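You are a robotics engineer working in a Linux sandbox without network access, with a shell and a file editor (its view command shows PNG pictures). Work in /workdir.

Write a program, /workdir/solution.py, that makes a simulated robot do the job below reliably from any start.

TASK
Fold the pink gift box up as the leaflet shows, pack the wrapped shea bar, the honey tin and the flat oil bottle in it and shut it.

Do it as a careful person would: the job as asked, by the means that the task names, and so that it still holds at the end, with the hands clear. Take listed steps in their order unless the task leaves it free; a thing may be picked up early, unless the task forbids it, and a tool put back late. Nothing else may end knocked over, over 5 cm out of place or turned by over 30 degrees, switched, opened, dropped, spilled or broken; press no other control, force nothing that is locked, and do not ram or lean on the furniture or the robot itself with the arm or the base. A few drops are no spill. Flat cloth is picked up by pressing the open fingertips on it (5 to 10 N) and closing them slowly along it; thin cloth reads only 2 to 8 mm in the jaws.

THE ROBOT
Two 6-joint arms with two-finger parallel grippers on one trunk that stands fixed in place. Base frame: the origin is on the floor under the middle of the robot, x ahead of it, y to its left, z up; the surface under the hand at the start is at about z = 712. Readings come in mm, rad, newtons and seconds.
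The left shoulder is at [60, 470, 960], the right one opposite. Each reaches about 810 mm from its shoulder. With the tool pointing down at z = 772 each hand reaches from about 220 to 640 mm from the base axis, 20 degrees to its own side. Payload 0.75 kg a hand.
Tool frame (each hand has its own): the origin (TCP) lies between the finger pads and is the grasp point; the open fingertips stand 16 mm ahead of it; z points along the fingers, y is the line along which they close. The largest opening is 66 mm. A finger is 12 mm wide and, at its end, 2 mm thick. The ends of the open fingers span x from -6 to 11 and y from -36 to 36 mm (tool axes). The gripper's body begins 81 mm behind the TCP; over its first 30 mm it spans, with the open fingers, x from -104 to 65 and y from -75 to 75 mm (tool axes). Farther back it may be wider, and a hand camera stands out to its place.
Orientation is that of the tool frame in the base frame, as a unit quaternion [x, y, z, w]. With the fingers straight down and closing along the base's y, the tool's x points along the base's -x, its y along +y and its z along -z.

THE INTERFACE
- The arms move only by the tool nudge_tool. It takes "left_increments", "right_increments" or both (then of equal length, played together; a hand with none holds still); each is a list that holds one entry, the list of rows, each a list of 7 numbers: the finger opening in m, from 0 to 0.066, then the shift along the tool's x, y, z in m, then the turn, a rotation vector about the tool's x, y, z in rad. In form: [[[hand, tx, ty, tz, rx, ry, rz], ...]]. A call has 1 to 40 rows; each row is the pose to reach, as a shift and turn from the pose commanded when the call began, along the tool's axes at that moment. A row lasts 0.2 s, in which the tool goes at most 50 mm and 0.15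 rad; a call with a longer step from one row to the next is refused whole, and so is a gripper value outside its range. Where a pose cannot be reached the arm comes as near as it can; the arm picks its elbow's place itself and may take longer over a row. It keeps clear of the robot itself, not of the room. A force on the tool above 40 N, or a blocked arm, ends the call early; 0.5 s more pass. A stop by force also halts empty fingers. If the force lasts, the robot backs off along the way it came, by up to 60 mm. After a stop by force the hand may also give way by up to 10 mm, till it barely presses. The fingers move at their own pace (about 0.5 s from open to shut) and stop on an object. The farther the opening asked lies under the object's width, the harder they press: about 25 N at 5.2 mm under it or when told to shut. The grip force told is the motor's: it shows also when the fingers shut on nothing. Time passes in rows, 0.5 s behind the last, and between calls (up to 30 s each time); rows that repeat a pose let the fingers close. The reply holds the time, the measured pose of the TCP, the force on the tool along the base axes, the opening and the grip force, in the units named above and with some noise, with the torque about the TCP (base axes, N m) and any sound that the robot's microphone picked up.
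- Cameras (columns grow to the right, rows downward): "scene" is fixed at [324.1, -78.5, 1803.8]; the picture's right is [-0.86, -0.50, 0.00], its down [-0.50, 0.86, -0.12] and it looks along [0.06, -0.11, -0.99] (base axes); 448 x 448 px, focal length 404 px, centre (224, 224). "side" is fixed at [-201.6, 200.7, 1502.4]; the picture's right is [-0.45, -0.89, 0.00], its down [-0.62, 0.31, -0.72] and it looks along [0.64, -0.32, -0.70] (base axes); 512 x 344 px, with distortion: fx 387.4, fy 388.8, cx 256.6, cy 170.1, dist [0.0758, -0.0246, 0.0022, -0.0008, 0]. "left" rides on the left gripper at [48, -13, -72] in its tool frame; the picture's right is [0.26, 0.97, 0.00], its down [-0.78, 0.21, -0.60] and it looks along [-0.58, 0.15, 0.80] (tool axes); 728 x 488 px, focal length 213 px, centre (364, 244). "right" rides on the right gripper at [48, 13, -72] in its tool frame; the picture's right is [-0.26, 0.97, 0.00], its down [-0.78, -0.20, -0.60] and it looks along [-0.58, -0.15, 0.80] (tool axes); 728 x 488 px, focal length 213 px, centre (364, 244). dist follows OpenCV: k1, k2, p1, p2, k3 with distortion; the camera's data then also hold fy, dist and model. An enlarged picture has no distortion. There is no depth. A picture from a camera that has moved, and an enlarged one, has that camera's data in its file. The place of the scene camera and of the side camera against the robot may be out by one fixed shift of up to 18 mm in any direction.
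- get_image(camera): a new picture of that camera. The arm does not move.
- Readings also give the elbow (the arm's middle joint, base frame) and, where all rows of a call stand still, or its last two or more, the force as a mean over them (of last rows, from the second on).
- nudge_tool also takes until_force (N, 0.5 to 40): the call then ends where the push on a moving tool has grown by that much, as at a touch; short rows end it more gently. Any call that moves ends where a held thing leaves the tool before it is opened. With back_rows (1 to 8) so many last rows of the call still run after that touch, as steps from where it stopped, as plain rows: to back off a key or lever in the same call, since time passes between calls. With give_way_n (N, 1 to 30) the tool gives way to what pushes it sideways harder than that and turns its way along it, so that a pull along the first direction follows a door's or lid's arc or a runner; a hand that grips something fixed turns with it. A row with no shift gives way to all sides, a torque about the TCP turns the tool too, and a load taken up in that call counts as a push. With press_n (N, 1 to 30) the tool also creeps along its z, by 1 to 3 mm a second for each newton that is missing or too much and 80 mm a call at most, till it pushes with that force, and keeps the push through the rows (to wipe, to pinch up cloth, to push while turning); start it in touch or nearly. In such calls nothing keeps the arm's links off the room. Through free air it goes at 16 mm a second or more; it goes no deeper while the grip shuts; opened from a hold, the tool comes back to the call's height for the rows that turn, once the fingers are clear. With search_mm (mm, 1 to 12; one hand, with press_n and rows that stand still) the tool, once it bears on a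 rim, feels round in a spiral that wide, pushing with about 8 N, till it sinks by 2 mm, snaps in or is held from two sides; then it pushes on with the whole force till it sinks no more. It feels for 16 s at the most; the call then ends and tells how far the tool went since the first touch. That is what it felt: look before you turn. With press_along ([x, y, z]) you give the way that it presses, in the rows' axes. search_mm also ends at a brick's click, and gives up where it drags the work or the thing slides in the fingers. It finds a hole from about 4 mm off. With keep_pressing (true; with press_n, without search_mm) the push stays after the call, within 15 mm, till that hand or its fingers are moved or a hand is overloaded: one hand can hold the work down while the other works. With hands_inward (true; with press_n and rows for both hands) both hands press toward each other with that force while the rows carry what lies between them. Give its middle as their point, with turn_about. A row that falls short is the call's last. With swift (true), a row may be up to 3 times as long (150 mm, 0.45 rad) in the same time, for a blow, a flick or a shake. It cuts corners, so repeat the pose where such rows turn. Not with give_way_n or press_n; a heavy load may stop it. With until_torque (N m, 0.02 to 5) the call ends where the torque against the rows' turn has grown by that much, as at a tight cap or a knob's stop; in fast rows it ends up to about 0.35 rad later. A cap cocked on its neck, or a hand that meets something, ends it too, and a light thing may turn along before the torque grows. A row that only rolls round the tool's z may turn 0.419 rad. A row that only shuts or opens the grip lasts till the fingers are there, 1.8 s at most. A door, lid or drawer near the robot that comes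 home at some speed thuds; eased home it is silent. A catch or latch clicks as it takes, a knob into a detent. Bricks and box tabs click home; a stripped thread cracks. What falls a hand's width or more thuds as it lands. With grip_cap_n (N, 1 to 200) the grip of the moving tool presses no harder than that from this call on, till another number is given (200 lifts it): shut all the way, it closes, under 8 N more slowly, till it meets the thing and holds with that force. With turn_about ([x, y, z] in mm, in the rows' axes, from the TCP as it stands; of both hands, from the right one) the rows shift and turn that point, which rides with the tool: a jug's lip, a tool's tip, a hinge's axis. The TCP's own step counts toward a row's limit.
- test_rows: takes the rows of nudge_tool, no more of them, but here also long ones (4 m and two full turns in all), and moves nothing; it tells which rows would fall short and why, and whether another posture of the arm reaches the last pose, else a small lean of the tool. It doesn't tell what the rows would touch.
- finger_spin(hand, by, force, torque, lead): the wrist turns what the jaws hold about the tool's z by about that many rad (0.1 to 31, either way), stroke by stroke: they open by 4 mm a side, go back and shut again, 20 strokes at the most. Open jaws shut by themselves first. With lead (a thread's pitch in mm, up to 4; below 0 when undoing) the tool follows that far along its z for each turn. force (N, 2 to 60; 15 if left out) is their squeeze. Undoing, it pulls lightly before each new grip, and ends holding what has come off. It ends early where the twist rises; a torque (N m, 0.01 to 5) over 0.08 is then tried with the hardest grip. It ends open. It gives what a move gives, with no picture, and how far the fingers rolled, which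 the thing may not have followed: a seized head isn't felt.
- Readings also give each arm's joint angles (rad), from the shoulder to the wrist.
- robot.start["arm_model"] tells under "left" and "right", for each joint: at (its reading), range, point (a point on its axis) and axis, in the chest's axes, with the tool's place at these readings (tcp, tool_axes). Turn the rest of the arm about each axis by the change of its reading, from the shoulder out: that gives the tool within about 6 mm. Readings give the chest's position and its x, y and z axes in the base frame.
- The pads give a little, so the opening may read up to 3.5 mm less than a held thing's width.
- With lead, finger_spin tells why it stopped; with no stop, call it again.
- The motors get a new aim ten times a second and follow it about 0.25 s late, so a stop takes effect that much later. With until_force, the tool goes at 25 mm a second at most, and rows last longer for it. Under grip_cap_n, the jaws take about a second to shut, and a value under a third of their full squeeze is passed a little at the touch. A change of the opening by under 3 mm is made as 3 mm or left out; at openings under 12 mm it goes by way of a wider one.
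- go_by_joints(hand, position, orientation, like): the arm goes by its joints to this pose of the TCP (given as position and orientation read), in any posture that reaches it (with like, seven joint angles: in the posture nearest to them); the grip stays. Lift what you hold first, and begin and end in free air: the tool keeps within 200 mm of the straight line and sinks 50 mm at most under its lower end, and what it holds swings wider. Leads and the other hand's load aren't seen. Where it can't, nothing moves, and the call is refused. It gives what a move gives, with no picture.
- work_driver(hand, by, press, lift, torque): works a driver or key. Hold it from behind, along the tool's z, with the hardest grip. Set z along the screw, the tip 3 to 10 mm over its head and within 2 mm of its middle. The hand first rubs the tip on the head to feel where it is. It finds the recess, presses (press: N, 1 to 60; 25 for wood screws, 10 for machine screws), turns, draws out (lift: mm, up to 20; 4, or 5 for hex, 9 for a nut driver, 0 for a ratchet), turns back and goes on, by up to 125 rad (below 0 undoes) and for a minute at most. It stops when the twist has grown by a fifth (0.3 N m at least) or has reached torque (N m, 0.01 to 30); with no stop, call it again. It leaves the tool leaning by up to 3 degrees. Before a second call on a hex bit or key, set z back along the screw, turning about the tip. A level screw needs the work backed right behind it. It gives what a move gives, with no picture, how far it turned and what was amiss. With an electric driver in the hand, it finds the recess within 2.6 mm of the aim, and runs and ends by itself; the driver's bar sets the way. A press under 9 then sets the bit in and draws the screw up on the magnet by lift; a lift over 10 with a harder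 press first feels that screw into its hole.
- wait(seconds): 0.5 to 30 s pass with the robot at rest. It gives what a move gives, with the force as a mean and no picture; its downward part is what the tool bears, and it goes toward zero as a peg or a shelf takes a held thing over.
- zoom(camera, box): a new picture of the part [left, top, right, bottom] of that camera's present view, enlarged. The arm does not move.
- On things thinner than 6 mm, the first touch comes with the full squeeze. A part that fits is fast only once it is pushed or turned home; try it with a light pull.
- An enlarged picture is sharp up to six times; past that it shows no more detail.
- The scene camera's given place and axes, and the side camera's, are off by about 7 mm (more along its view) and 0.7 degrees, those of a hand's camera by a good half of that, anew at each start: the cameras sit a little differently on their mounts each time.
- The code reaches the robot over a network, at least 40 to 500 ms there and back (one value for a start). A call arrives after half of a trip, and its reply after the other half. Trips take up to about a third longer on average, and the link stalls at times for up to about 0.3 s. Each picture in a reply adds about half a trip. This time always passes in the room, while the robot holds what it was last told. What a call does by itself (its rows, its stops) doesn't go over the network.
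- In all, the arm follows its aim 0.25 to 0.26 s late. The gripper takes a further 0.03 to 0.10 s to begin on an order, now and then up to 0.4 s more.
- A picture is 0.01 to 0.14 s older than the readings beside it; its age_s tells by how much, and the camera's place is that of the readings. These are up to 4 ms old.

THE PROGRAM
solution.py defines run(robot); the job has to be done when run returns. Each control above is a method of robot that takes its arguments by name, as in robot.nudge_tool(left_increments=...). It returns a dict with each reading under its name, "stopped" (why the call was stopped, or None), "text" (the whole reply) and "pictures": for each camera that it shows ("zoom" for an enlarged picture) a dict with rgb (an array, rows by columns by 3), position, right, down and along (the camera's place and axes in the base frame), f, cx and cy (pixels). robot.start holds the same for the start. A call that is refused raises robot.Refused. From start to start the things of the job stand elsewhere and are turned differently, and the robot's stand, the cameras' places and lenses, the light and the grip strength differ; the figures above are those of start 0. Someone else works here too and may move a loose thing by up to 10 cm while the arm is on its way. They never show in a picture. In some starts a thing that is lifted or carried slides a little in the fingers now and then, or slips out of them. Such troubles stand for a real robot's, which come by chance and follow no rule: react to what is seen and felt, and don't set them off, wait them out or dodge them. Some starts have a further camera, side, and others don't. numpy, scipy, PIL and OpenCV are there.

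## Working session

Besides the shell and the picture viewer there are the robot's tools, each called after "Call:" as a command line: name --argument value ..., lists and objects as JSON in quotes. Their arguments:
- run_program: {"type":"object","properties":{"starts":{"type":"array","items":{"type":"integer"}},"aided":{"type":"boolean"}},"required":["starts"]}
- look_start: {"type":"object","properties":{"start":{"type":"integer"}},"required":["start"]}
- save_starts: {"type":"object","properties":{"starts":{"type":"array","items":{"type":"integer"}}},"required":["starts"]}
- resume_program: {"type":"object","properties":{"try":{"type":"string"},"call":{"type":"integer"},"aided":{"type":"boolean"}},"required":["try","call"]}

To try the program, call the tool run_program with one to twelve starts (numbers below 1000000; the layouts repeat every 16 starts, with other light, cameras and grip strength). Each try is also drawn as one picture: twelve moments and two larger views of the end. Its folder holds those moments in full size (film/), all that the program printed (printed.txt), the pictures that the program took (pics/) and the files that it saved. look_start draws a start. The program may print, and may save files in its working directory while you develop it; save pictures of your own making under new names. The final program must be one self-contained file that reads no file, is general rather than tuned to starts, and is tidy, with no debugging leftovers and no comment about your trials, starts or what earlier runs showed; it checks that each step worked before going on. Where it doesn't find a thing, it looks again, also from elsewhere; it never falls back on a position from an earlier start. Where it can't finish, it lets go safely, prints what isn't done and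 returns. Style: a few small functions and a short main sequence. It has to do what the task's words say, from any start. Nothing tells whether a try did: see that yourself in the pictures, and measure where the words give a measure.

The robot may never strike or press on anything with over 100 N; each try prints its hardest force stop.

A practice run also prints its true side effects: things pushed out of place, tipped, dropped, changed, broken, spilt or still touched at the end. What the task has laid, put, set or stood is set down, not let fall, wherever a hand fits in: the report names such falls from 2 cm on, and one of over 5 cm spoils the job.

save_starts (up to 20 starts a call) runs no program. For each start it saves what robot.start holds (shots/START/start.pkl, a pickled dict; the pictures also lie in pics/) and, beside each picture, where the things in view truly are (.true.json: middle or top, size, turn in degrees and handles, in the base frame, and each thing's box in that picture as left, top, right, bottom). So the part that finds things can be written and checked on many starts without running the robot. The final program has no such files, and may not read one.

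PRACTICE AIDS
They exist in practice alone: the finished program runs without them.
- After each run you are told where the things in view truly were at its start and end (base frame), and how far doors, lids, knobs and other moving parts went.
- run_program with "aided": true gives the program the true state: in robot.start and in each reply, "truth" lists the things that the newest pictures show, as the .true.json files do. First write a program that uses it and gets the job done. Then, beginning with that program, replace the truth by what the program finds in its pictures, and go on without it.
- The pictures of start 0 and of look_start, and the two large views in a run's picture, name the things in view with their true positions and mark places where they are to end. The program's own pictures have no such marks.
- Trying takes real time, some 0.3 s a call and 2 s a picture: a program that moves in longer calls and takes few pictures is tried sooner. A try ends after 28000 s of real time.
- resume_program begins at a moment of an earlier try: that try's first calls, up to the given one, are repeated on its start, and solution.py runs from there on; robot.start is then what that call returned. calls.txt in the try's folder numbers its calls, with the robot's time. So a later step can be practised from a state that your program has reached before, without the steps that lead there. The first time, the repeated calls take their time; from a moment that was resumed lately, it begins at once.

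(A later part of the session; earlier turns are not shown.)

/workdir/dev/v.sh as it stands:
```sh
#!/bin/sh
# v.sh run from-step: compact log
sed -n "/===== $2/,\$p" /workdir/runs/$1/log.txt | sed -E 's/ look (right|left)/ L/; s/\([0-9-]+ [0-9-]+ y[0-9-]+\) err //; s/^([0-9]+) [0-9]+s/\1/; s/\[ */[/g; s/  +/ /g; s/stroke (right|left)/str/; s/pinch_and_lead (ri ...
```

```bash
cd /workdir; dev/v.sh 072_start11 7 220 | sed -E 's/LS=8. RS=8. LFE=9. RFE=9. //g; s/  +/ /g'
```

```text
===== 7 raise_back call 774 1818s real 668s (388 -11 713 y178 t0) LBE=83 RBE=84 FW=89 WT=87 IW=92 FLAP=87 LW=87 RW=91
774 L BW [-5.2 -0.8] -0.1 BW=-0/0; 780 pinch 30 20 ; 786 L BW [-5.6 -1.3] -0.1 BW=18/19; 794 swing_lid (390 -11 716 y178 t2) LBE=84 RBE=84 FW=90 WT=87 IW=92 BW=90 LID=47 FLAP=87 LW=87 RW=90; 812 L BW LID [-7.2 0.1] 0.4 BW=36/41 LID=24/19; 
===== 8 pack call 816 1943s real 728s (390 -11 713 y178 t0) LBE=85 RBE=85 FW=89 WT=87 IW=92 BW=41 LID=19 FLAP=87 LW=87 RW=90
816 find_items tin s0.84 [506 180 722][-1 -9] t0 bottle s0.64 [569 119 721][-4 -10] t0 bar s0.86 [507 259 722][-2 -9] t0; 818 L [-6.7 -0. ] 0.9; 820 take left bottle bottle s0.59 [570 119 721][-10 1] t0 w35.6; 825 set_down left bottle bottle s0.59 [431 -38 724] t0 w42.7; 834 find_items tin s0.84 [506 180 722][-2 -9] t0 bottle s0.60 [431 -38 724][-4 -8] t0 bar s0.86 [507 259 722][-3 -8] t0; 836 L [-6.7 -0.9] 0.5; 838 take left tin tin s0.87 [506 180 722][-7 -1] t0 w49.5; 843 set_down left tin tin s0.87 [387 19 725] t0 w58.5; 852 find_items tin s0.82 [387 19 725][-2 -9] t0 bottle s0.60 [431 -38 724][-3 -8] t0 bar s0.86 [507 259 722][-2 -8] t0; 855 L [-6.5 -1.2] 0.5; 857 take left bar bar s0.78 [508 259 722][-8 -1] t0 w39.4; 862 set_down left bar bar s0.78 [344 -38 725] t0 w47.3; 871 find_items tin s0.82 [385 19 725][0 -9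] t0 bottle s0.60 [429 -38 724][-1 -9] t0 bar s0.83 [344 -38 725][0 -8] t0; 
===== 9 shut_lid call 874 2080s real 781s (388 -11 713 y177 t0) LBE=85 RBE=85 FW=89 WT=86 IW=93 BW=40 LID=19 FLAP=87 LW=87 RW=90
874 L BW LID [-6. -0.2] 0.7 BW=41/40 LID=19/19; 878 swing_lid (388 -11 713 y177 t0) LBE=85 RBE=85 FW=89 WT=87 IW=93 BW=90 LID=48 FLAP=87 LW=87 RW=90; 891 tuck_flap (388 -9 713 y177 t0) LS=90 RS=89 LFE=90 RFE=90 LBE=85 RBE=85 FW=89 WT=86 IW=93 BW=90 LID=92 FLAP=88 LW=88 RW=90; 912 L BW LID [-6.5 -2.8] 0.5 BW=88/86 LID=78/81 RBE=81/89 LBE=82/89; 
Trouble shutting the lid the lid has sprung open
926 L BW LID [-5.8 -2.6] 0.7 BW=87/86 LID=78/81 RBE=83/89 LBE=83/89; 
931 swing_lid RAISED Stopped('the right hand was held back') (390 0 713 y173 t0) LS=90 RS=90 LFE=91 RFE=91 LBE=84 RBE=84 FW=91 WT=94 IW=86 BW=86 LID=81 FLAP=107 LW=88 RW=90
Trouble shutting the lid the right hand was held back
GAVE UP; 
===== end call 950 2272s real 854s (389 1 713 y174 t0) LS=90 RS=90 LFE=90 RFE=90 LBE=84 RBE=84 FW=89 WT=93 IW=86 BW=26 LID=52 FLAP=88 LW=87 RW=90
```

```bash
cd /workdir; wc -l src/*.py; cat src/a_head.py src/b_arm.py src/c_box.py
```

```text
  110 src/a_head.py
  147 src/b_arm.py
  104 src/c_box.py
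  217 src/d_sight.py
   62 src/e_items.py
  149 src/f_rig.py
  101 src/g_look.py
  173 src/h_carry.py
  373 src/i_fold.py
   29 src/z_main.py
 1465 total
from contextlib import suppress
from itertools import compress, islice, product

import cv2
import numpy as np
from scipy.ndimage import map_coordinates
from scipy.spatial.transform import Rotation

UP = np.array([0.0, 0.0, 1.0])
TABLE = 712.0
CARD = 3.0
FLIP = np.diag([-1.0, -1.0, 1.0])  # half a turn about the tool's axis
TIP = np.array([3.0, 0.0, 16.0])  # middle of the shut fingertips, tool frame
BODY = np.array([[x, side * y, -81] for x, y in ((-104, 30), (-20, 75), (20, 75), (65, 30)) for side in (-1, 1)])
OUTERMOST = np.vstack([BODY, [(3, -42, 16), (3, 42, 16), (-108, 0, -135), (42, 0, -154), (0, 42, -154), (0, -42, -154)]]) - TIP
TRUNK = (180, 860)  # the robot's own body lies behind this x and below this z
DECK = (192, 800)  # its deck hides what lies behind this x and below this z
JOINTS = [0, 1, 3, 4, 5, 6]
DEAD_BAND = np.radians([0.27, 0.13, 0.19, 0.14, 0.1, 0.33])  # lag of each unloaded joint through friction
STIFFNESS = 1000 * np.array([70, 265, 210, 78, 55, 10])  # of each joint, N mm per rad
HAND = np.array([(0, y, -96, 24) for y in (-55, -20, 20, 55)] + [(0, y, -50, 22) for y in (-25, 25)]  # as balls
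                + [(-45, 0, -105, 30), (-78, 0, -105, 34), (46, 0, -85, 27), (0, 0, -140, 40), (0, 0, -190, 40)])
FINGERS = np.array([(364, 184), (170, 212), (90, 330), (60, 420), (0, 420), (0, 488),  # hidden in a hand's picture
                    (728, 488), (728, 420), (668, 420), (638, 330), (558, 212)])


class Failed(Exception):
    """A step could not be done."""


class Stopped(Failed):
    """A move did not run its course."""


def unit(v):
    v = np.asarray(v, float)
    return v / np.linalg.norm(v)


def along(degrees):
    return np.array([np.cos(np.radians(degrees)), np.sin(np.radians(degrees))])


def azimuth(v):
    return np.degrees(np.arctan2(v[1], v[0]))


def turn(rotvec):
    return cv2.Rodrigues(np.asarray(rotvec, float))[0]


def turn_of(R):
    return Rotation.from_matrix(R).as_rotvec()


def spin(axis, degrees):
    return turn(unit(axis) * np.radians(degrees))


def axes(z, y):
    z = unit(z)
    y = unit(y - z * (z @ y))
    return np.column_stack([np.cross(y, z), y, z])


def lean(azimuth, tilt, roll=0.0):
    """Tool pointing down with its wrist leaning towards an azimuth; at roll 0 the jaws close across the lean."""
    u = spin(UP, azimuth)[:, 0]
    t = np.radians(tilt)
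    return axes(-u * np.sin(t) - UP * np.cos(t), np.cross(u, UP)) @ spin(UP, roll)


def swung(pose, point, axis, degrees, grip=None):
    """A pose turned about a line."""
    R = spin(axis, degrees)
    return point + R @ (pose[0] - point), R @ pose[1], pose[2] if grip is None else grip


def rows_between(a, b, shift, angle):
    """How many steps of at most that shift and angle lead from one pose to another."""
    return int(max(np.linalg.norm(b[0] - a[0]) / shift, np.linalg.norm(turn_of(b[1] @ a[1].T)) / angle)) + 1


def between(a, b, steps):
    """Evenly spaced poses after a, up to b."""
    swing = turn_of(b[1] @ a[1].T)
    return [(a[0] + (b[0] - a[0]) * t, turn(swing * t) @ a[1], b[2]) for t in np.arange(1, steps + 1) / steps]


def through(stages, steps):
    """Evenly spaced rows of numbers that lead through the given ones."""
    legs = zip(stages, stages[1:], np.broadcast_to(steps, len(stages) - 1))
    return np.vstack([np.linspace(a, b, count, endpoint=False) for a, b, count in legs] + [stages[-1]])


def off_trunk(tip, R):
    """How far a hand keeps from the robot's own body."""
    return (tip + OUTERMOST @ R.T - [TRUNK[0], np.inf, TRUNK[1]]).max(1).min()


def spared(tip, R, margin):
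    """The nearest place above and ahead at which a hand keeps that far from the robot's own body."""
    return tip + max(0, margin - off_trunk(tip, R)) * np.array([1, 0, 1])


def gap(path, other):
    """The least distance between two hands anywhere on their paths."""
    a, b = (np.vstack([tip + (HAND[:, :3] - TIP) @ R.T for tip, R, _ in poses]) for poses in (path, other))
    reach = np.tile(HAND[:, 3], len(path))[:, None] + np.tile(HAND[:, 3], len(other))
    return (np.linalg.norm(a[:, None] - b, axis=2) - reach).min()


class Arm:
    """One arm: its kinematics, the error of its readings and the pose it was last told."""

    def __init__(self, name, start):
        model = start["arm_model"][name]
        chest = np.array(start["chest position"], float)
        self.name = name
        self.side = 1 if name == "left" else -1
        self.eye = np.array([48, -13 * self.side, -72]) - TIP  # its camera, from the fingertips
        self.rest = np.array(model["at"])[JOINTS]
        self.range = np.array(model["range"])[JOINTS] + [0.04, -0.04]
        self.range[[2, 4], 0] = 0.22  # clear of the stretched elbow and of the straight wrist
        self.points = np.array(model["point"])[JOINTS] + chest
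        self.axes = np.array([unit(model["axis"][j]) for j in JOINTS])
        self.tcp = np.array(model["tcp"]) + chest
        self.tool = Rotation.from_matrix(np.array(model["tool_axes"]).T).as_matrix()
        self.error = np.zeros(18)  # joint zeros, base shift and turn, camera shift and turn
        self.update(start)
        self.push = np.zeros(3)  # force that the fingertips are to exert
        self.aim = (None, None, 66.0)
        self.rest_here()

    def update(self, reply):
        self.read = (np.array(reply[self.name + "_position"], float),
                     Rotation.from_quat(reply[self.name + "_orientation"]).as_matrix())
        self.q = np.array(reply[self.name + "_joint angles"])[JOINTS]
        self.width = reply[self.name + "_gripper_width"]
        self.squeeze = reply[self.name + "_gripper_force"]
        self.force = np.array(reply[self.name + "_force"], float)

    def chain(self, q):
        """TCP, tool axes, and a point and the direction of each joint's axis."""
        R, shift, points, directions = np.eye(3), np.zeros(3), [], []
        for point, axis, angle in zip(self.points, self.axes, q - self.rest):
            points.append(R @ point + shift)
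            directions.append(R @ axis)
            step = turn(axis * angle)
            shift = shift + R @ (point - step @ point)
            R = R @ step
        return R @ self.tcp + shift, R @ self.tool, np.array(points), np.array(directions)

    def effect(self, q, point):
        """How joint angles and a shift and turn of the arm's base move a point that rides on the tool."""
        _, _, points, directions = self.chain(q)
        eye = np.eye(3)
        return np.block([[np.cross(directions, point - points).T, eye, np.cross(eye, point - points[1]).T],
                         [directions.T, 0 * eye, eye]])

    def true_chain(self, q):
        p, R, points, directions = self.chain(q + self.error[:6])
        tilt = turn(self.error[9:12])
        return tilt @ (p - points[1]) + points[1] + self.error[6:9], tilt @ R, points, directions

    def corrected(self, read, q):
        """The true TCP and tool axes behind a reading."""
        p, R = self.chain(q)[:2]
        true_p, true_R = self.true_chain(q)[:2]
        return read[0] + true_p - p, true_R @ R.T @ read[1]

    def pose(self):
        """Where the fingertips truly are, and the tool's axes."""
        p, R = self.corrected(self.read, self.q)
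        return p + R @ TIP, R

    def solve(self, tip, R, q, bounded=False):
        """Joint angles near q that put the fingertips there, and by how much they miss.

        Bounded, the joints keep inside their ranges, and the tool rather leans than misses its place."""
        low, high = self.range.T if bounded else (-9, 9)
        weight = 30 if bounded else 200
        for _ in range(40):
            q = np.clip(q, low, high)
            p, now, points, directions = self.true_chain(q)
            p = p + now @ TIP
            miss = np.r_[tip - p, weight * turn_of(R @ now.T)]
            J = np.vstack([np.cross(directions, p - points).T, weight * directions.T])
            J = J * ~((q <= low) & (miss @ J < 0) | (q >= high) & (miss @ J > 0))
            step = np.linalg.solve(J.T @ J + 9 * np.eye(6), J.T @ miss)
            if np.abs(step).max() < 5e-5:
                break
            q = q + step * min(1, 0.4 / np.abs(step).max())
        return np.clip(q, low, high), np.linalg.norm(miss)

    def posture(self, tip, R):
        """Joint angles for a pose, elbow up and with the wrist unwound."""
        away = tip - 216 * R[:, 2] - self.points[1]
        ahead = self.tcp - self.points[1]
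        waist = self.rest[0] + np.arctan2(away[1], away[0]) - np.arctan2(ahead[1], ahead[0])
        q = np.array([waist, 0.6, 1.2, 0.0, 1.2, 0.0])
        q[5] = turn_of(self.chain(q)[1].T @ R)[2] * np.sign(self.axes[5] @ self.tool[:, 2])
        q = self.solve(tip, R, q)[0]
        return (q + np.pi) % (2 * np.pi) - np.pi

    def stretch(self, pose):
        """The distance from shoulder to wrist, as a share of the most."""
        wrist = pose[0] - 216 * pose[1][:, 2]
        return np.linalg.norm(wrist - self.points[1]) / np.linalg.norm(np.diff(self.points[[1, 2, 4]], axis=0), axis=1).sum()

    def room(self, path):
        """How far, in rad, a path keeps from the ends of the joints' ranges; below zero if it is out of reach."""
        q, least = self.posture(*path[0][:2]), np.inf
        for tip, R, _ in path:
            q, miss = self.solve(tip, R, q)
            least = min(least, (q - self.range[:, 0]).min(), (self.range[:, 1] - q).min(), 1 - miss, off_trunk(tip, R) / 100)
        return least

    def best_roll(self, path):
        """Of the two rolls that give the same grip, the path in that one which leaves the joints more room."""
        return max(([(tip, R @ roll, grip) for tip, R, grip in path] for roll in (np.eye(3), FLIP)), key=self.room)

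    def trail(self):
        return np.linalg.norm(self.pose()[0] - self.aim[0])

    def sag(self, q):
        """How far each joint gives under the arm's own weight."""
        p, R, points, directions = self.chain(q)
        weights = ((points[2], 9.1, 2), (points[4], 4.9, 3), (p - 90 * R[:, 2] - 2 * R[:, 0], 2.6, 6))
        return sum((np.cross(at - points, -weight * UP) * directions).sum(1) * (np.arange(6) < borne)
                   for at, weight, borne in weights) / STIFFNESS

    def rest_here(self):
        """Guesses from the readings what the motors aim at, as is needed after a stop."""
        self.told, self.sure = self.chain(self.q - self.sag(self.q))[:2], False
        self.aim_q, self.lag, self.strain = self.q, np.zeros(6), np.zeros(6)
        self.aim = (*self.pose(), self.aim[2])

    def line(self, tip=None, R=None, grip=None, speed=30, start=None):
        """Evenly spaced poses from the present aim (or from start) to a new one."""
        start = start or self.aim
        end = [old if new is None else new for old, new in zip(start, (tip, R, grip))]
        return between(start, end, rows_between(start, end, speed, min(0.11, speed / 100)))

    def commands(self, path):
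        """The poses to tell the motors so that the fingertips follow a path in spite of errors and friction."""
        out = []
        for tip, R, grip in path:
            q, miss = self.solve(tip, R, self.aim_q)
            if miss > 1 or (np.minimum(q - self.range[:, 0], self.range[:, 1] - q) < 0).any():
                q = self.solve(tip, R, self.aim_q, bounded=True)[0]
            strain = self.effect(q, tip)[:3, :6].T @ self.push / STIFFNESS
            self.lag = np.clip(self.lag + (q + strain - self.aim_q - self.strain) / np.radians(0.15), -1, 1)
            self.aim_q, self.strain = q, strain
            sag = self.sag(q)
            out.append((*self.chain(q + strain - sag + self.lag * (DEAD_BAND + 0.56 * np.abs(sag)))[:2], grip))
        return out


def mirrored(half):
    return half + [(-x, y) for x, y in half[::-1]]


def blank():
    """The panels of the flat blank: parent, a point of the crease, the way out from the crease, and outline."""
    panels = {
        "base": (None, None, None, mirrored([(86.5, -71.7), (86.5, 71.6)])),
        "front": ("base", (0, -71.7), (0, -1), mirrored([(87.5, -119.8), (87.5, -71.7)])),
        "top": ("front", (0, -119.8), (0, -1), mirrored([(83.3, -126.7), (83.5, -119.8)])),
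        "inner": ("top", (0, -126.7), (0, -1), mirrored(
            [(29.5, -172.5), (31, -175.5), (63.5, -175.5), (65, -172.5), (80.7, -172.5), (83.3, -126.7)])),
        "back": ("base", (0, 71.6), (0, 1), mirrored([(87.5, 71.6), (87.5, 119.5)])),
        "lid": ("back", (0, 119.5), (0, 1), mirrored([(83, 119.5), (83, 252.4)])),
        "flap": ("lid", (0, 252.4), (0, 1), mirrored([(77, 252.4), (66, 294.5)]))}
    for sx in (1, -1):
        def half(outline):
            return [(sx * x, y) for x, y in outline[::sx]]
        panels["side", sx] = ("base", (86.5 * sx, 0), (sx, 0), half([(86.5, -69), (134.8, -69), (134.8, 69), (86.5, 69)]))
        panels["ear", sx, -1] = (("side", sx), (0, -68), (0, -1), half(
            [(89.5, -128), (122.8, -128), (132.8, -108), (132.8, -68), (89.5, -68)]))
        panels["ear", sx, 1] = (("side", sx), (0, 68), (0, 1), half(
            [(89.5, 68), (132.8, 68), (132.8, 104.5), (122.8, 124.3), (89.5, 124.3)]))
        panels["wing", sx] = ("lid", (82.2 * sx, 0), (sx, 0), half(
            [(82.2, 126.5), (90, 129.5), (97, 134.5), (104, 141.5), (113, 155), (121.5, 170), (121.5, 232), (82.2, 247.5)]))
    return panels


def rim(outline):
    """Points every 4 mm along an outline, with the outward direction at each."""
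    rows = []
    for a, b in zip(np.array(outline), np.roll(outline, -1, 0)):
        way, length = unit(b - a), np.linalg.norm(b - a)
        rows += [(*(a + way * s), 0, way[1], -way[0], 0) for s in np.arange(2 + length % 4 / 2, length - 1.9, 4)]
    return np.array(rows)


PANELS = blank()
CREASES = list(PANELS)[1:]
RIMS = {name: rim(panel[3]) for name, panel in PANELS.items()}
SIDES = [("side", 1), ("side", -1)]
LOCKED = ["front", "top", "inner", ("ear", 1, -1), ("ear", -1, -1), *SIDES]  # what the tabs hold in place
FLAPS = {"inner": (48.5, [(0, -124)]), "flap": (42, [(0, 252.4)]),  # how long each is, and where its crease may be worked
         **{("side", sx): (48.3, [(86.5 * sx, y) for y in (0, 22, -22, 44, -44)]) for sx in (1, -1)},
         **{("wing", sx): (39.3, [(82.2 * sx, 200)]) for sx in (1, -1)}}


class Box:
    """Place and folds of the box; its frame has x to its right, y to its back and its origin under the base's middle."""

    def __init__(self, x, y, yaw, angles=None):
        self.origin, self.yaw, self.R = np.array([x, y, TABLE]), yaw, spin(UP, yaw)
        self.angles = angles or dict.fromkeys(CREASES, 0.0)

    def at(self, x, y, z=0.0):
        return self.origin + self.R @ [x, y, z]

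    def way(self, x, y, z=0.0):
        return self.R @ unit([x, y, z])

    def frames(self):
        """For each panel, the turn and shift that lead from the flat blank to the room, and the creases that carry it."""
        frames = {"base": (self.R, self.at(0, 0, CARD / 2), {})}
        for name in CREASES:
            parent, point, out, _ = PANELS[name]
            R, shift, creases = frames[parent]
            point, axis = np.array([*point, 0]), np.array([out[1], -out[0], 0])
            fold = turn(axis * np.radians(self.angles[name]))
            frames[name] = (R @ fold, shift + R @ (point - fold @ point), {**creases, name: (shift + R @ point, R @ axis)})
        return frames

    def faces(self):
        """The corners of both faces of every panel."""
        return [np.array(PANELS[name][3]) @ R[:, :2].T + shift + side * CARD / 2 * R[:, 2]
                for name, (R, shift, _) in self.frames().items() for side in (-1, 1)]

    def rims(self):
        return np.vstack([RIMS[name][:, :3] @ R.T + shift for name, (R, shift, _) in self.frames().items()])

    def cover(self):
        """Points of the table that lie under the box."""
        middles = [face.mean(0) for face in self.faces()[::2]]
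        return np.vstack([self.rims()[::2], middles])[:, :2]

    def local(self, points):
        """Points on the table as seen in the box's frame."""
        return (points - self.origin[:2]) @ self.R[:2, :2]

    def on(self, name, point, folds, tool=np.eye(3)):
        """Where a point and axes that ride on a panel of the blank come to be with some creases folded otherwise."""
        R, shift, _ = Box(*self.origin[:2], self.yaw, {**self.angles, **folds}).frames()[name]
        return R @ point + shift, R @ tool

    def towards(self, goal, share):
        """The box that share of the way to another place."""
        x, y, _ = self.origin + share * (goal.origin - self.origin)
        return Box(x, y, self.yaw + share * ((goal.yaw - self.yaw + 180) % 360 - 180), self.angles)


SIDE_PLACE = Box(385, -105, 180)  # here the right hand reaches both sides
WORKPLACE = Box(362, -24, 180)  # here the hands reach the ears and the front wall
LAST_PLACE = Box(380, -12, 180)  # here they have room for the rest
```

```bash
cd /workdir; cat src/i_fold.py src/z_main.py
```

```text
def hold(rig, arm, y, least=15, grip=66):
    """Pins the box to the table on its middle line, the wrist leaning out of the other hand's way."""
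    point = rig.box.at(0, y, CARD)
    rig.press(arm, point, leaning(arm, point, rig.box.way(0, -arm.side), least), grip, 15)


def straddling(anchor, out, R, tilt, width, grip=None):
    """One fingertip on the anchor and the other that far outward, with the hand tilted inward."""
    swing = spin(np.cross(out, UP), tilt)
    tip = anchor + swing @ out * width / 2 + 2 * np.sin(np.radians(max(tilt, 0))) * UP
    return tip, swing @ R, width if grip is None else grip


def stance(rig, arm, name, inset):
    """The best way to straddle a crease: its leeway, the anchor, the way out, the hand's axes and its greatest tilt."""
    box, options = rig.box, []
    out = box.way(*PANELS[name][2])
    for top, foot, roll in product((30, 24, 18), FLAPS[name][1], (np.eye(3), FLIP)):
        anchor, R = box.at(*foot, CARD) - inset * out, axes(-UP, out) @ roll
        leeway = rig.leeway(arm, [straddling(anchor, out, R, tilt, 66) for tilt in (-5, 12, top)])
        options.append((leeway, anchor, out, R, top))
        if leeway > 0.05:
            break
    return max(options, key=lambda option: min(option[0], 0.05) + option[4] / 1000)


def pin(rig, arm, anchor, out, R, height):
    """Pins the card with one fingertip while the other stands on the table at a flap's edge; returns the anchor."""
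    rig.travel(arm, *straddling(anchor + 6 * out + (18 + height) * UP, out, R, -5, 66))
    anchor = anchor + rig.touch(arm, *straddling(anchor + 6 * out + 2.8 * UP, out, R, -5, 66), 6)
    arm.push = -2 * UP
    rig.move(arm, *straddling(anchor - 2 * out + 2.2 * UP, out, R, -4.5, 66), speed=3, hold=1)
    anchor = anchor + out * (out @ (arm.pose()[0] - arm.aim[0]) - 3)
    arm.push = -22 * UP
    rig.play({arm: [straddling(anchor, out, R, -3, 66)] * 2})
    return anchor


def close_over(rig, arm, anchor, out, R, tilt, last, seconds):
    """Shuts the jaws step by step around the pinning fingertip while the flap yields, and lets its crease set."""
    for _ in range(8):
        goal = max(last, arm.width - 9)
        if arm.width > last + 2 and arm.squeeze < 3.5:
            rig.play({arm: [straddling(anchor, out, R, tilt, (arm.width + 2 * goal) / 3, goal - 2)] * 2}, grip_cap_n=8)
    rig.call("wait", seconds=seconds)


def release(rig, arm, anchor, out, R, tilt):
    """Unpins the card, lets the flap spring back as the jaws open, and draws the hand away."""
    arm.push = 0 * UP
    rig.move(arm, straddling(anchor + 2 * UP, out, R, tilt, arm.width)[0], grip=arm.width, hold=1)
    widths = np.linspace(arm.width, 66, 3 + int((66 - arm.width) / 8))[1:]
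    rig.play({arm: [straddling(anchor + (4 + (width - arm.width) / 10) * UP, out, R, tilt, width) for width in widths]})
    rig.move(arm, spared(arm.aim[0] - 24 * arm.aim[1][:, 2] + 20 * UP, arm.aim[1], 3), speed=15)


def stroke(rig, arm, name, angle):
    """Pins the card behind a crease with one fingertip and lifts the flap's edge with the other by tilting the hand."""
    length = FLAPS[name][0]
    reach, rise = length * along(angle)
    inset = min(64 - reach, 34)
    _, anchor, out, R, top = stance(rig, arm, name, inset)
    anchor, path = pin(rig, arm, anchor, out, R, rise), []
    for tilt in (*np.linspace(-3, -2.2, 5), *np.linspace(1, top, 6)):
        lead = np.arcsin(min(0.7, (rise + inset * along(tilt)[1]) / length))
        width = length * np.cos(lead) + inset * along(tilt)[0] - 2
        path.append(straddling(anchor, out, R, tilt, width, width - 10))
    rig.play({arm: path}, grip_cap_n=10.5 if angle < 19 else 8)
    if angle > 19 and name != "inner":
        close_over(rig, arm, anchor, out, R, top, inset * along(110)[1] / along(110 - top)[1] + 4, 2)
    release(rig, arm, anchor, out, R, top)


def crease(rig, arm, name, angle):
    """Pins the card with one fingertip and bends a standing flap far over with the other."""
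    length = FLAPS[name][0]
    inset = min(length + 3, 60 - length * along(angle)[0])
    _, anchor, out, R, top = stance(rig, arm, name, inset)
    rig.travel(arm, *straddling(anchor + 60 * UP, out, R, 0, 66))
    anchor = anchor + rig.touch(arm, *straddling(anchor, out, R, 0, 66))
    arm.push = -20 * UP
    rig.play({arm: [straddling(anchor, out, R, tilt, 66) for tilt in np.linspace(0, top, 7)]})
    close_over(rig, arm, anchor, out, R, top, inset * along(162)[1] / along(162 - top)[1], 5 if name in SIDES else 1)
    release(rig, arm, anchor, out, R, top)


def fold_flap(rig, arm, name, least):
    """Works a flap up until it stays at that angle or more."""
    for _ in range(9):
        box = look(rig, arm, name)
        angle = box.angles[name] + (box.angles["top"] if name == "inner" else 0)
        if angle >= least:
            return
        if angle < 45:
            stroke(rig, arm, name, max(angle, 0))
        else:
            crease(rig, arm, name, angle)
    raise Failed("a flap does not stay up")


def pinch_and_lead(rig, arm, path, opening, parting):
    """Takes a standing panel by its faces at the first pose, leads it along the rest and lets it go."""
    tip, R, _ = path[0]
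    rig.travel(arm, tip - 38 * R[:, 2], R, opening)
    rig.guarded(arm, arm.line(tip, speed=10) + [(tip, R, opening)], rows=6)
    rig.play({arm: path[:1] * 4}, grip_cap_n=20)
    rig.play({arm: path + path[-1:]})
    rig.withdraw(arm, parting)


def slide(rig, place):
    """Takes the box by a standing side and slides it to a place."""
    arm = rig.right
    rig.park(rig.left)
    for _ in range(5):
        box = look(rig, arm)
        if np.linalg.norm(box.origin - place.origin) < 10 and abs(box.towards(place, 1).yaw - box.yaw) < 3:
            return
        sides = [sx for sx in (1, -1) if box.angles["side", sx] > 50]
        ways = [(goal, [(*box.towards(place, share).on(("side", sx), [sx * 116, y, 0], {("side", sx): 90},
                                                       axes([-sx, 0, 0], UP) @ roll), 0) for share in np.linspace(0, goal, 22)])
                for goal in (1, 0.5) for sx in sides for y in (0, 30, -30) for roll in (np.eye(3), FLIP)]
        goal, path = max(ways, key=lambda way: min(0.05, arm.room(way[1][::3])))
        pinch_and_lead(rig, arm, path, 66, 56)
        there = box.towards(place, goal)
        rig.tracker.assume(Tracker.PLACE, [*there.origin[:2], there.yaw])
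    raise Failed("the blank does not come to its place")


def fetch_blank(rig):
    """Raises one side as a handle and slides the blank within reach of both hands."""
    rig.park(rig.left)
    box = look(rig, rig.right, *SIDES)
    leeways = {side: min(stance(rig, rig.right, side, 16)[0], 0.1) for side in SIDES}
    if max(leeways.values()) < 0.02:
        drag(rig, rig.right, box.at(0, 40, CARD), unit(SIDE_PLACE.origin - box.origin), 15)
        raise Failed("neither side was within reach")
    fold_flap(rig, rig.right, max(SIDES, key=lambda side: leeways[side] + box.angles[side] / 1000), 55)
    slide(rig, SIDE_PLACE)


def fold_sides(rig):
    rig.park(rig.right)
    look(rig, rig.left)
    hold(rig, rig.left, -150)
    for side in SIDES:
        fold_flap(rig, rig.right, side, 86)


def fold_ear(rig, arm, sx, sy):
    """Takes an ear by its faces and turns it far in, so that it rests across the side."""
    ear, side = ("ear", sx, sy), ("side", sx)
    for _ in range(4):
        box = look(rig, arm, ear)
        if box.angles[ear] > 77:
            return
        stages = through([(90, box.angles[ear]), (88, 75), (86, 157)], 11)
        stages = [*stages, *stages[-1:].repeat(12, 0), *stages[:-9:-1]]
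        tool = axes([-sx, -0.1 * sy, 0], UP)
        path = [(*box.on(ear, [117.5 * sx, 99 * sy, 0], {side: a, ear: b}, tool), 0) for a, b in stages]
        pinch_and_lead(rig, arm, arm.best_roll(path), 40, 18)
        rig.tracker.assume(ear, 85)
    raise Failed("an ear does not stay in")


def fold_ears(rig):
    slide(rig, WORKPLACE)
    for arm, sy, pinned in ((rig.right, 1, -150), (rig.left, -1, 190)):
        rig.park(arm)
        look(rig, rig.other(arm))
        hold(rig, rig.other(arm), pinned)
        for sx in (1, -1):
            fold_ear(rig, arm, sx, sy)


def rolling(box, wall, bend, tilt, beyond, opened):
    """One fingertip on the inner wall as it rolls in; opened, the other stands that far beyond the front wall's foot."""
    out, facing = box.way(0, -1), wall + bend
    u, z = (48.1 * along(wall) + 6.9 * along(wall + bend * (0.2 + bend / 600)) + 46 * along(facing)
            + 2.5 * along(facing - 90) - 14 * along(max(facing, 113 + tilt)))
    width, swing = (beyond - u) * opened, spin(np.cross(out, UP), tilt)
    return box.at(-60, -71.7 - u, CARD / 2 + max(z, 2)) + swing @ out * width / 2, swing @ axes(-UP, out), width


def propping(box, wall):
    """Open jaws, the outer finger against the top of the front wall."""
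    u, z = 48.1 * along(wall) + 3 * along(wall - 90) - 14 * along(max(wall, 55))
    return straddling(box.at(-60, -71.7 - u, max(z, 3)), box.way(0, 1), axes(-UP, box.way(0, -1)), 35, 66)


def roll_path(box):
    """Path of a hand that raises the front wall, flat or half folded, and rolls the inner wall over it and down."""
    out, front, bent = box.way(0, -1), min(box.angles["front"], 82), box.angles["top"] + box.angles["inner"]
    down = [rolling(box, *stage) for stage in through([(82, 98, 0, 16, 1), (82, 135, 0, 12, 1), (88, 178, 0, 3, 1)], (6, 8))[:-1]]
    if front + bent > 115:
        path = [propping(box, wall) for wall in np.linspace(front - 8, 85, 10)]
        tip, R, grip = path[0]
        return [(tip - far * R[:, 2], R, grip) for far in (55, 40, 30, 20, 10, 0)] + path + between(path[-1], down[4], 8) + down[5:]
    stages = [(max(wall, front), min(bent + more, 88), tilt, 0, 0)
              for wall, more, tilt in ((0, 0, -30), (24, 16, -30), (55, 22, -28), (82, 32, -8))]
    path = [rolling(box, *stage) for stage in through([*stages, (82, 98, 0, 16, 1)], (5, 5, 6, 6))[:-1]]
    tip, R, grip = path[0]
    return [(tip + far * out + max(far - 10, 0) * UP, R, grip) for far in (20, 15, 10, 7, 4, 0)] + path + down


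def roll_front_in(rig, box):
    """With the left hand, rolls the inner wall over the ears, and draws the box a little nearer by the doubled wall."""
    arm = rig.left
    path = arm.best_roll(roll_path(box))
    rig.travel(arm, *path[0])
    rig.play({arm: path[:14]}, grip_cap_n=200)
    rig.follow(arm, path[14:-4])
    arm.push = -8 * UP
    rig.play({arm: [(box.at(-60, -68.3, 18), path[-1][1], 0)] * 4})
    arm.push = 0 * UP
    rig.play({arm: [(arm.pose()[0], *arm.aim[1:])] * 4}, grip_cap_n=8)
    rig.withdraw(rig.right)
    there = box.towards(LAST_PLACE, 1)
    rig.move(arm, there.at(-60, -68.3, arm.aim[0][2] - TABLE - 2), there.R @ box.R.T @ arm.aim[1], speed=4, hold=2)
    rig.tracker.assume(Tracker.PLACE, [*there.origin[:2], there.yaw])
    for name in LOCKED:
        rig.tracker.assume(name, {"top": 60, "inner": 120}.get(name, 89))


def bear_down(rig, arm, top, inward):
    """Presses on the front wall's top, harder and harder while the fingers stay on it, and lifts them again."""
    rig.move(arm, top + 10 * UP, speed=15, hold=1)
    rig.move(arm, top + 3 * UP, speed=3, hold=1)
    for force in (10, 16, 20, 23, 26, 28, 30, 32):
        if arm.trail() < 10 and arm.force[2] < 33.5:
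            arm.push = force * (inward * (not rig.clicks) - UP)
            rig.move(arm, hold=2)
            rig.call("wait", seconds=2)
    rig.call("wait", seconds=5)
    arm.push = 0 * UP
    rig.play({arm: [(arm.pose()[0], *arm.aim[1:])] * 2})
    rig.move(arm, np.r_[arm.aim[0][:2], TABLE + 72], speed=6)


def press_tabs_home(rig):
    """With the right hand, presses on the front wall's top until both tabs have clicked into their slots."""
    arm = rig.right
    box = look(rig, arm)
    rig.travel(arm, box.at(62, 10, 85), lean(azimuth(box.way(1, 0)), 25, 270), 0, over=TABLE + 80)
    rig.move(arm, box.at(62, -66, 72))
    for y in (-66.5, -66.5, -64, -69):
        if not rig.clicks:
            bear_down(rig, arm, box.at(62, y, 52), box.way(0, 1) * (0.4 if rig.left.width > 12 else 0.1))
    rig.move(arm, box.at(62, 10, 85))


def lock_front(rig):
    if not rig.clicks:
        if not rig.right.push.any():
            look(rig, rig.right, "front", "inner")
            hold(rig, rig.right, 190)
        if rig.box.angles["front"] < 12:
            fold_flap(rig, rig.left, "inner", 22)
        rig.park(rig.left)
        box = look(rig, rig.right)
        hold(rig, rig.right, 35, least=35, grip=12)
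        roll_front_in(rig, box)
        press_tabs_home(rig)
        rig.park(rig.right)
        rig.withdraw(rig.left, 30)
    if not rig.clicks:
        raise Failed("the front wall's tabs have not taken")
    for name in LOCKED:
        rig.tracker.assume(name, 89)
    if look(rig, rig.left, "front").angles["front"] < 80:
        rig.clicks = 0
        raise Failed("the front wall does not stand")


def crease_lid(rig):
    rig.park(rig.right)
    look(rig, rig.left)
    hold(rig, rig.left, 0)
    for name in (("wing", 1), ("wing", -1), "flap"):
        fold_flap(rig, rig.right, name, 84)


def lift_lid(rig):
    """Lifts the lid by one of its wings, so that it stays high enough for fingers to get under it."""
    arm = rig.right
    for _ in range(3):
        box = look(rig, arm, "back")
        if box.angles["back"] + box.angles["lid"] > 15:
            return
        stages = through([(0, 0), (15, 4), (35, 4), (60, 4)], 4)
        stages = [*stages, *stages[-1:].repeat(3, 0), *stages[:4:-1]]
        tool = spin([1, 0, 0], -40) @ axes(-UP, np.array([1, 0, 0]))
        paths = [[(*box.on("lid", [82.5 * sx, 189.5, 18], {"back": a, "lid": b}, tool @ roll), 0) for a, b in stages]
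                 for sx in (1, -1) for roll in (np.eye(3), FLIP)]
        pinch_and_lead(rig, arm, max(paths, key=lambda path: rig.leeway(arm, path)), 30, 20)
        rig.tracker.assume("back", 21)
    raise Failed("the lid does not stay up")


def behind_lid(box, back, lid, r=97, off=4, tilt=35):
    """Open fingertips on the lid's outer face, r from its crease."""
    return box.on("lid", [0, 119.5 + r, -off], {"back": back, "lid": lid})[0], lean(azimuth(box.way(0, 1)), tilt, 180), 66


def swing_lid(rig, box):
    """Holds the front wall down and pushes the lid over until the back wall stands; returns the path taken."""
    out = box.way(0, -1)
    R = spin(np.cross(out, UP), -42) @ axes(-UP, out)
    tip, R, grip = rig.left.best_roll([(box.at(0, -68.3, 51) + 6 * R[:, 1], R, 12)])[0]
    rig.press(rig.left, tip, R, grip, 12)
    if rig.left.pose()[0][2] < tip[2] - 3.5:
        raise Failed("the fingers have missed the front wall")
    low = max(box.angles["back"] + box.angles["lid"] - 15, 6.5)
    stages = [(low, 0, 160, 6, 42), (low, 0, 113, 6, 42), (45, 10, 112, 6, 50), (70, 28, 108, 5, 42), (88, 50, 100, 4, 35)]
    path = [behind_lid(box, *stage) for stage in through(stages, 4)]
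    clear = box.on("lid", [0, 310, -6], {"back": low, "lid": 0})[0]
    rig.travel(rig.right, clear, *path[0][1:])
    rig.guarded(rig.right, rig.right.line(*path[0], speed=15) + path)
    return path


def raise_back(rig):
    if not rig.left.push.any():
        look(rig, rig.left)
        hold(rig, rig.left, 0)
    lift_lid(rig)
    rig.withdraw(rig.left)
    path = swing_lid(rig, rig.box)
    rig.play({rig.right: path[::-1]})
    rig.withdraw(rig.left)
    rig.park(rig.left)
    rig.withdraw(rig.right)
    rig.tracker.assume("back", 40)
    if look(rig, rig.right, "back", "lid").angles["back"] < 25:
        raise Failed("the back wall has not taken its crease")


def tuck_flap(rig, box):
    """Bends the flap in with the left fingertips while the right ones lower the lid, and presses the lid home."""
    left, right = rig.arms

    def on_flap(lid, flap):
        return box.on("flap", [0, 278.4, -3], {"back": 90, "lid": lid, "flap": flap})[0], left.aim[1], 0

    rig.move(right, *behind_lid(box, 90, 58), speed=6)
    left.push = 0 * UP
    rig.move(left, box.at(0, -84, 62), speed=8)
    rig.move(left, box.at(0, -84, 80), grip=0, speed=8)
    rig.move(right, *behind_lid(box, 90, 65), speed=6)
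    for flap in (90, 110, 130):
        rig.move(left, *on_flap(65, flap), speed=5, hold=1)
    for lid, flap in ((68, 127), (71, 124), (74, 120), (76, 115)):
        rig.play({left: [on_flap(lid, flap)] * 2, right: [behind_lid(box, 90, lid + 1)] * 2})
    rig.move(left, box.at(0, -100, 66), speed=10)
    for lid in (80, 84, 88, 91, 94):
        rig.guarded(right, right.line(*behind_lid(box, 90, lid), speed=6) + [behind_lid(box, 90, lid)])
    rig.call("wait", seconds=2)


def shut_lid(rig):
    rig.park(rig.left)
    box = look(rig, rig.right, "back", "lid")
    swing_lid(rig, box)
    tuck_flap(rig, box)
    rig.withdraw(rig.right)
    for name in ("back", "lid", "flap"):
        rig.tracker.assume(name, 89)
    rig.park(rig.left)
    angles = look(rig, rig.right, "back", "lid").angles
    if angles["back"] + angles["lid"] < 173:
        raise Failed("the lid has sprung open")


STEPS = [(calibrate, "finding the blank"), (clear_the_way, "making room for the blank"),
         (fetch_blank, "bringing the blank within reach"), (fold_sides, "raising the sides"),
         (fold_ears, "turning the ears in"), (lock_front, "locking the front wall"),
         (crease_lid, "creasing the lid's wings and flap"), (raise_back, "raising the back wall"),
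         (pack, "packing the gifts"), (shut_lid, "shutting the lid")]


def attempt(rig, step, what):
    """Does a step, letting go and beginning it anew if it fails; returns whether it got done."""
    for _ in range(6):
        try:
            step(rig)
            return True
        except (Failed, rig.robot.Refused) as trouble:
            print(f"Trouble {what}: {trouble}")
            rig.let_go()
    return False


def run(robot):
    rig = Rig(robot)
    for done, (step, what) in enumerate(STEPS):
        if not attempt(rig, step, what):
            print("Not done: " + ", ".join(what for _, what in STEPS[done:]))
            return
    rig.park(*rig.arms)
    print("The box is folded, packed and shut.")
```

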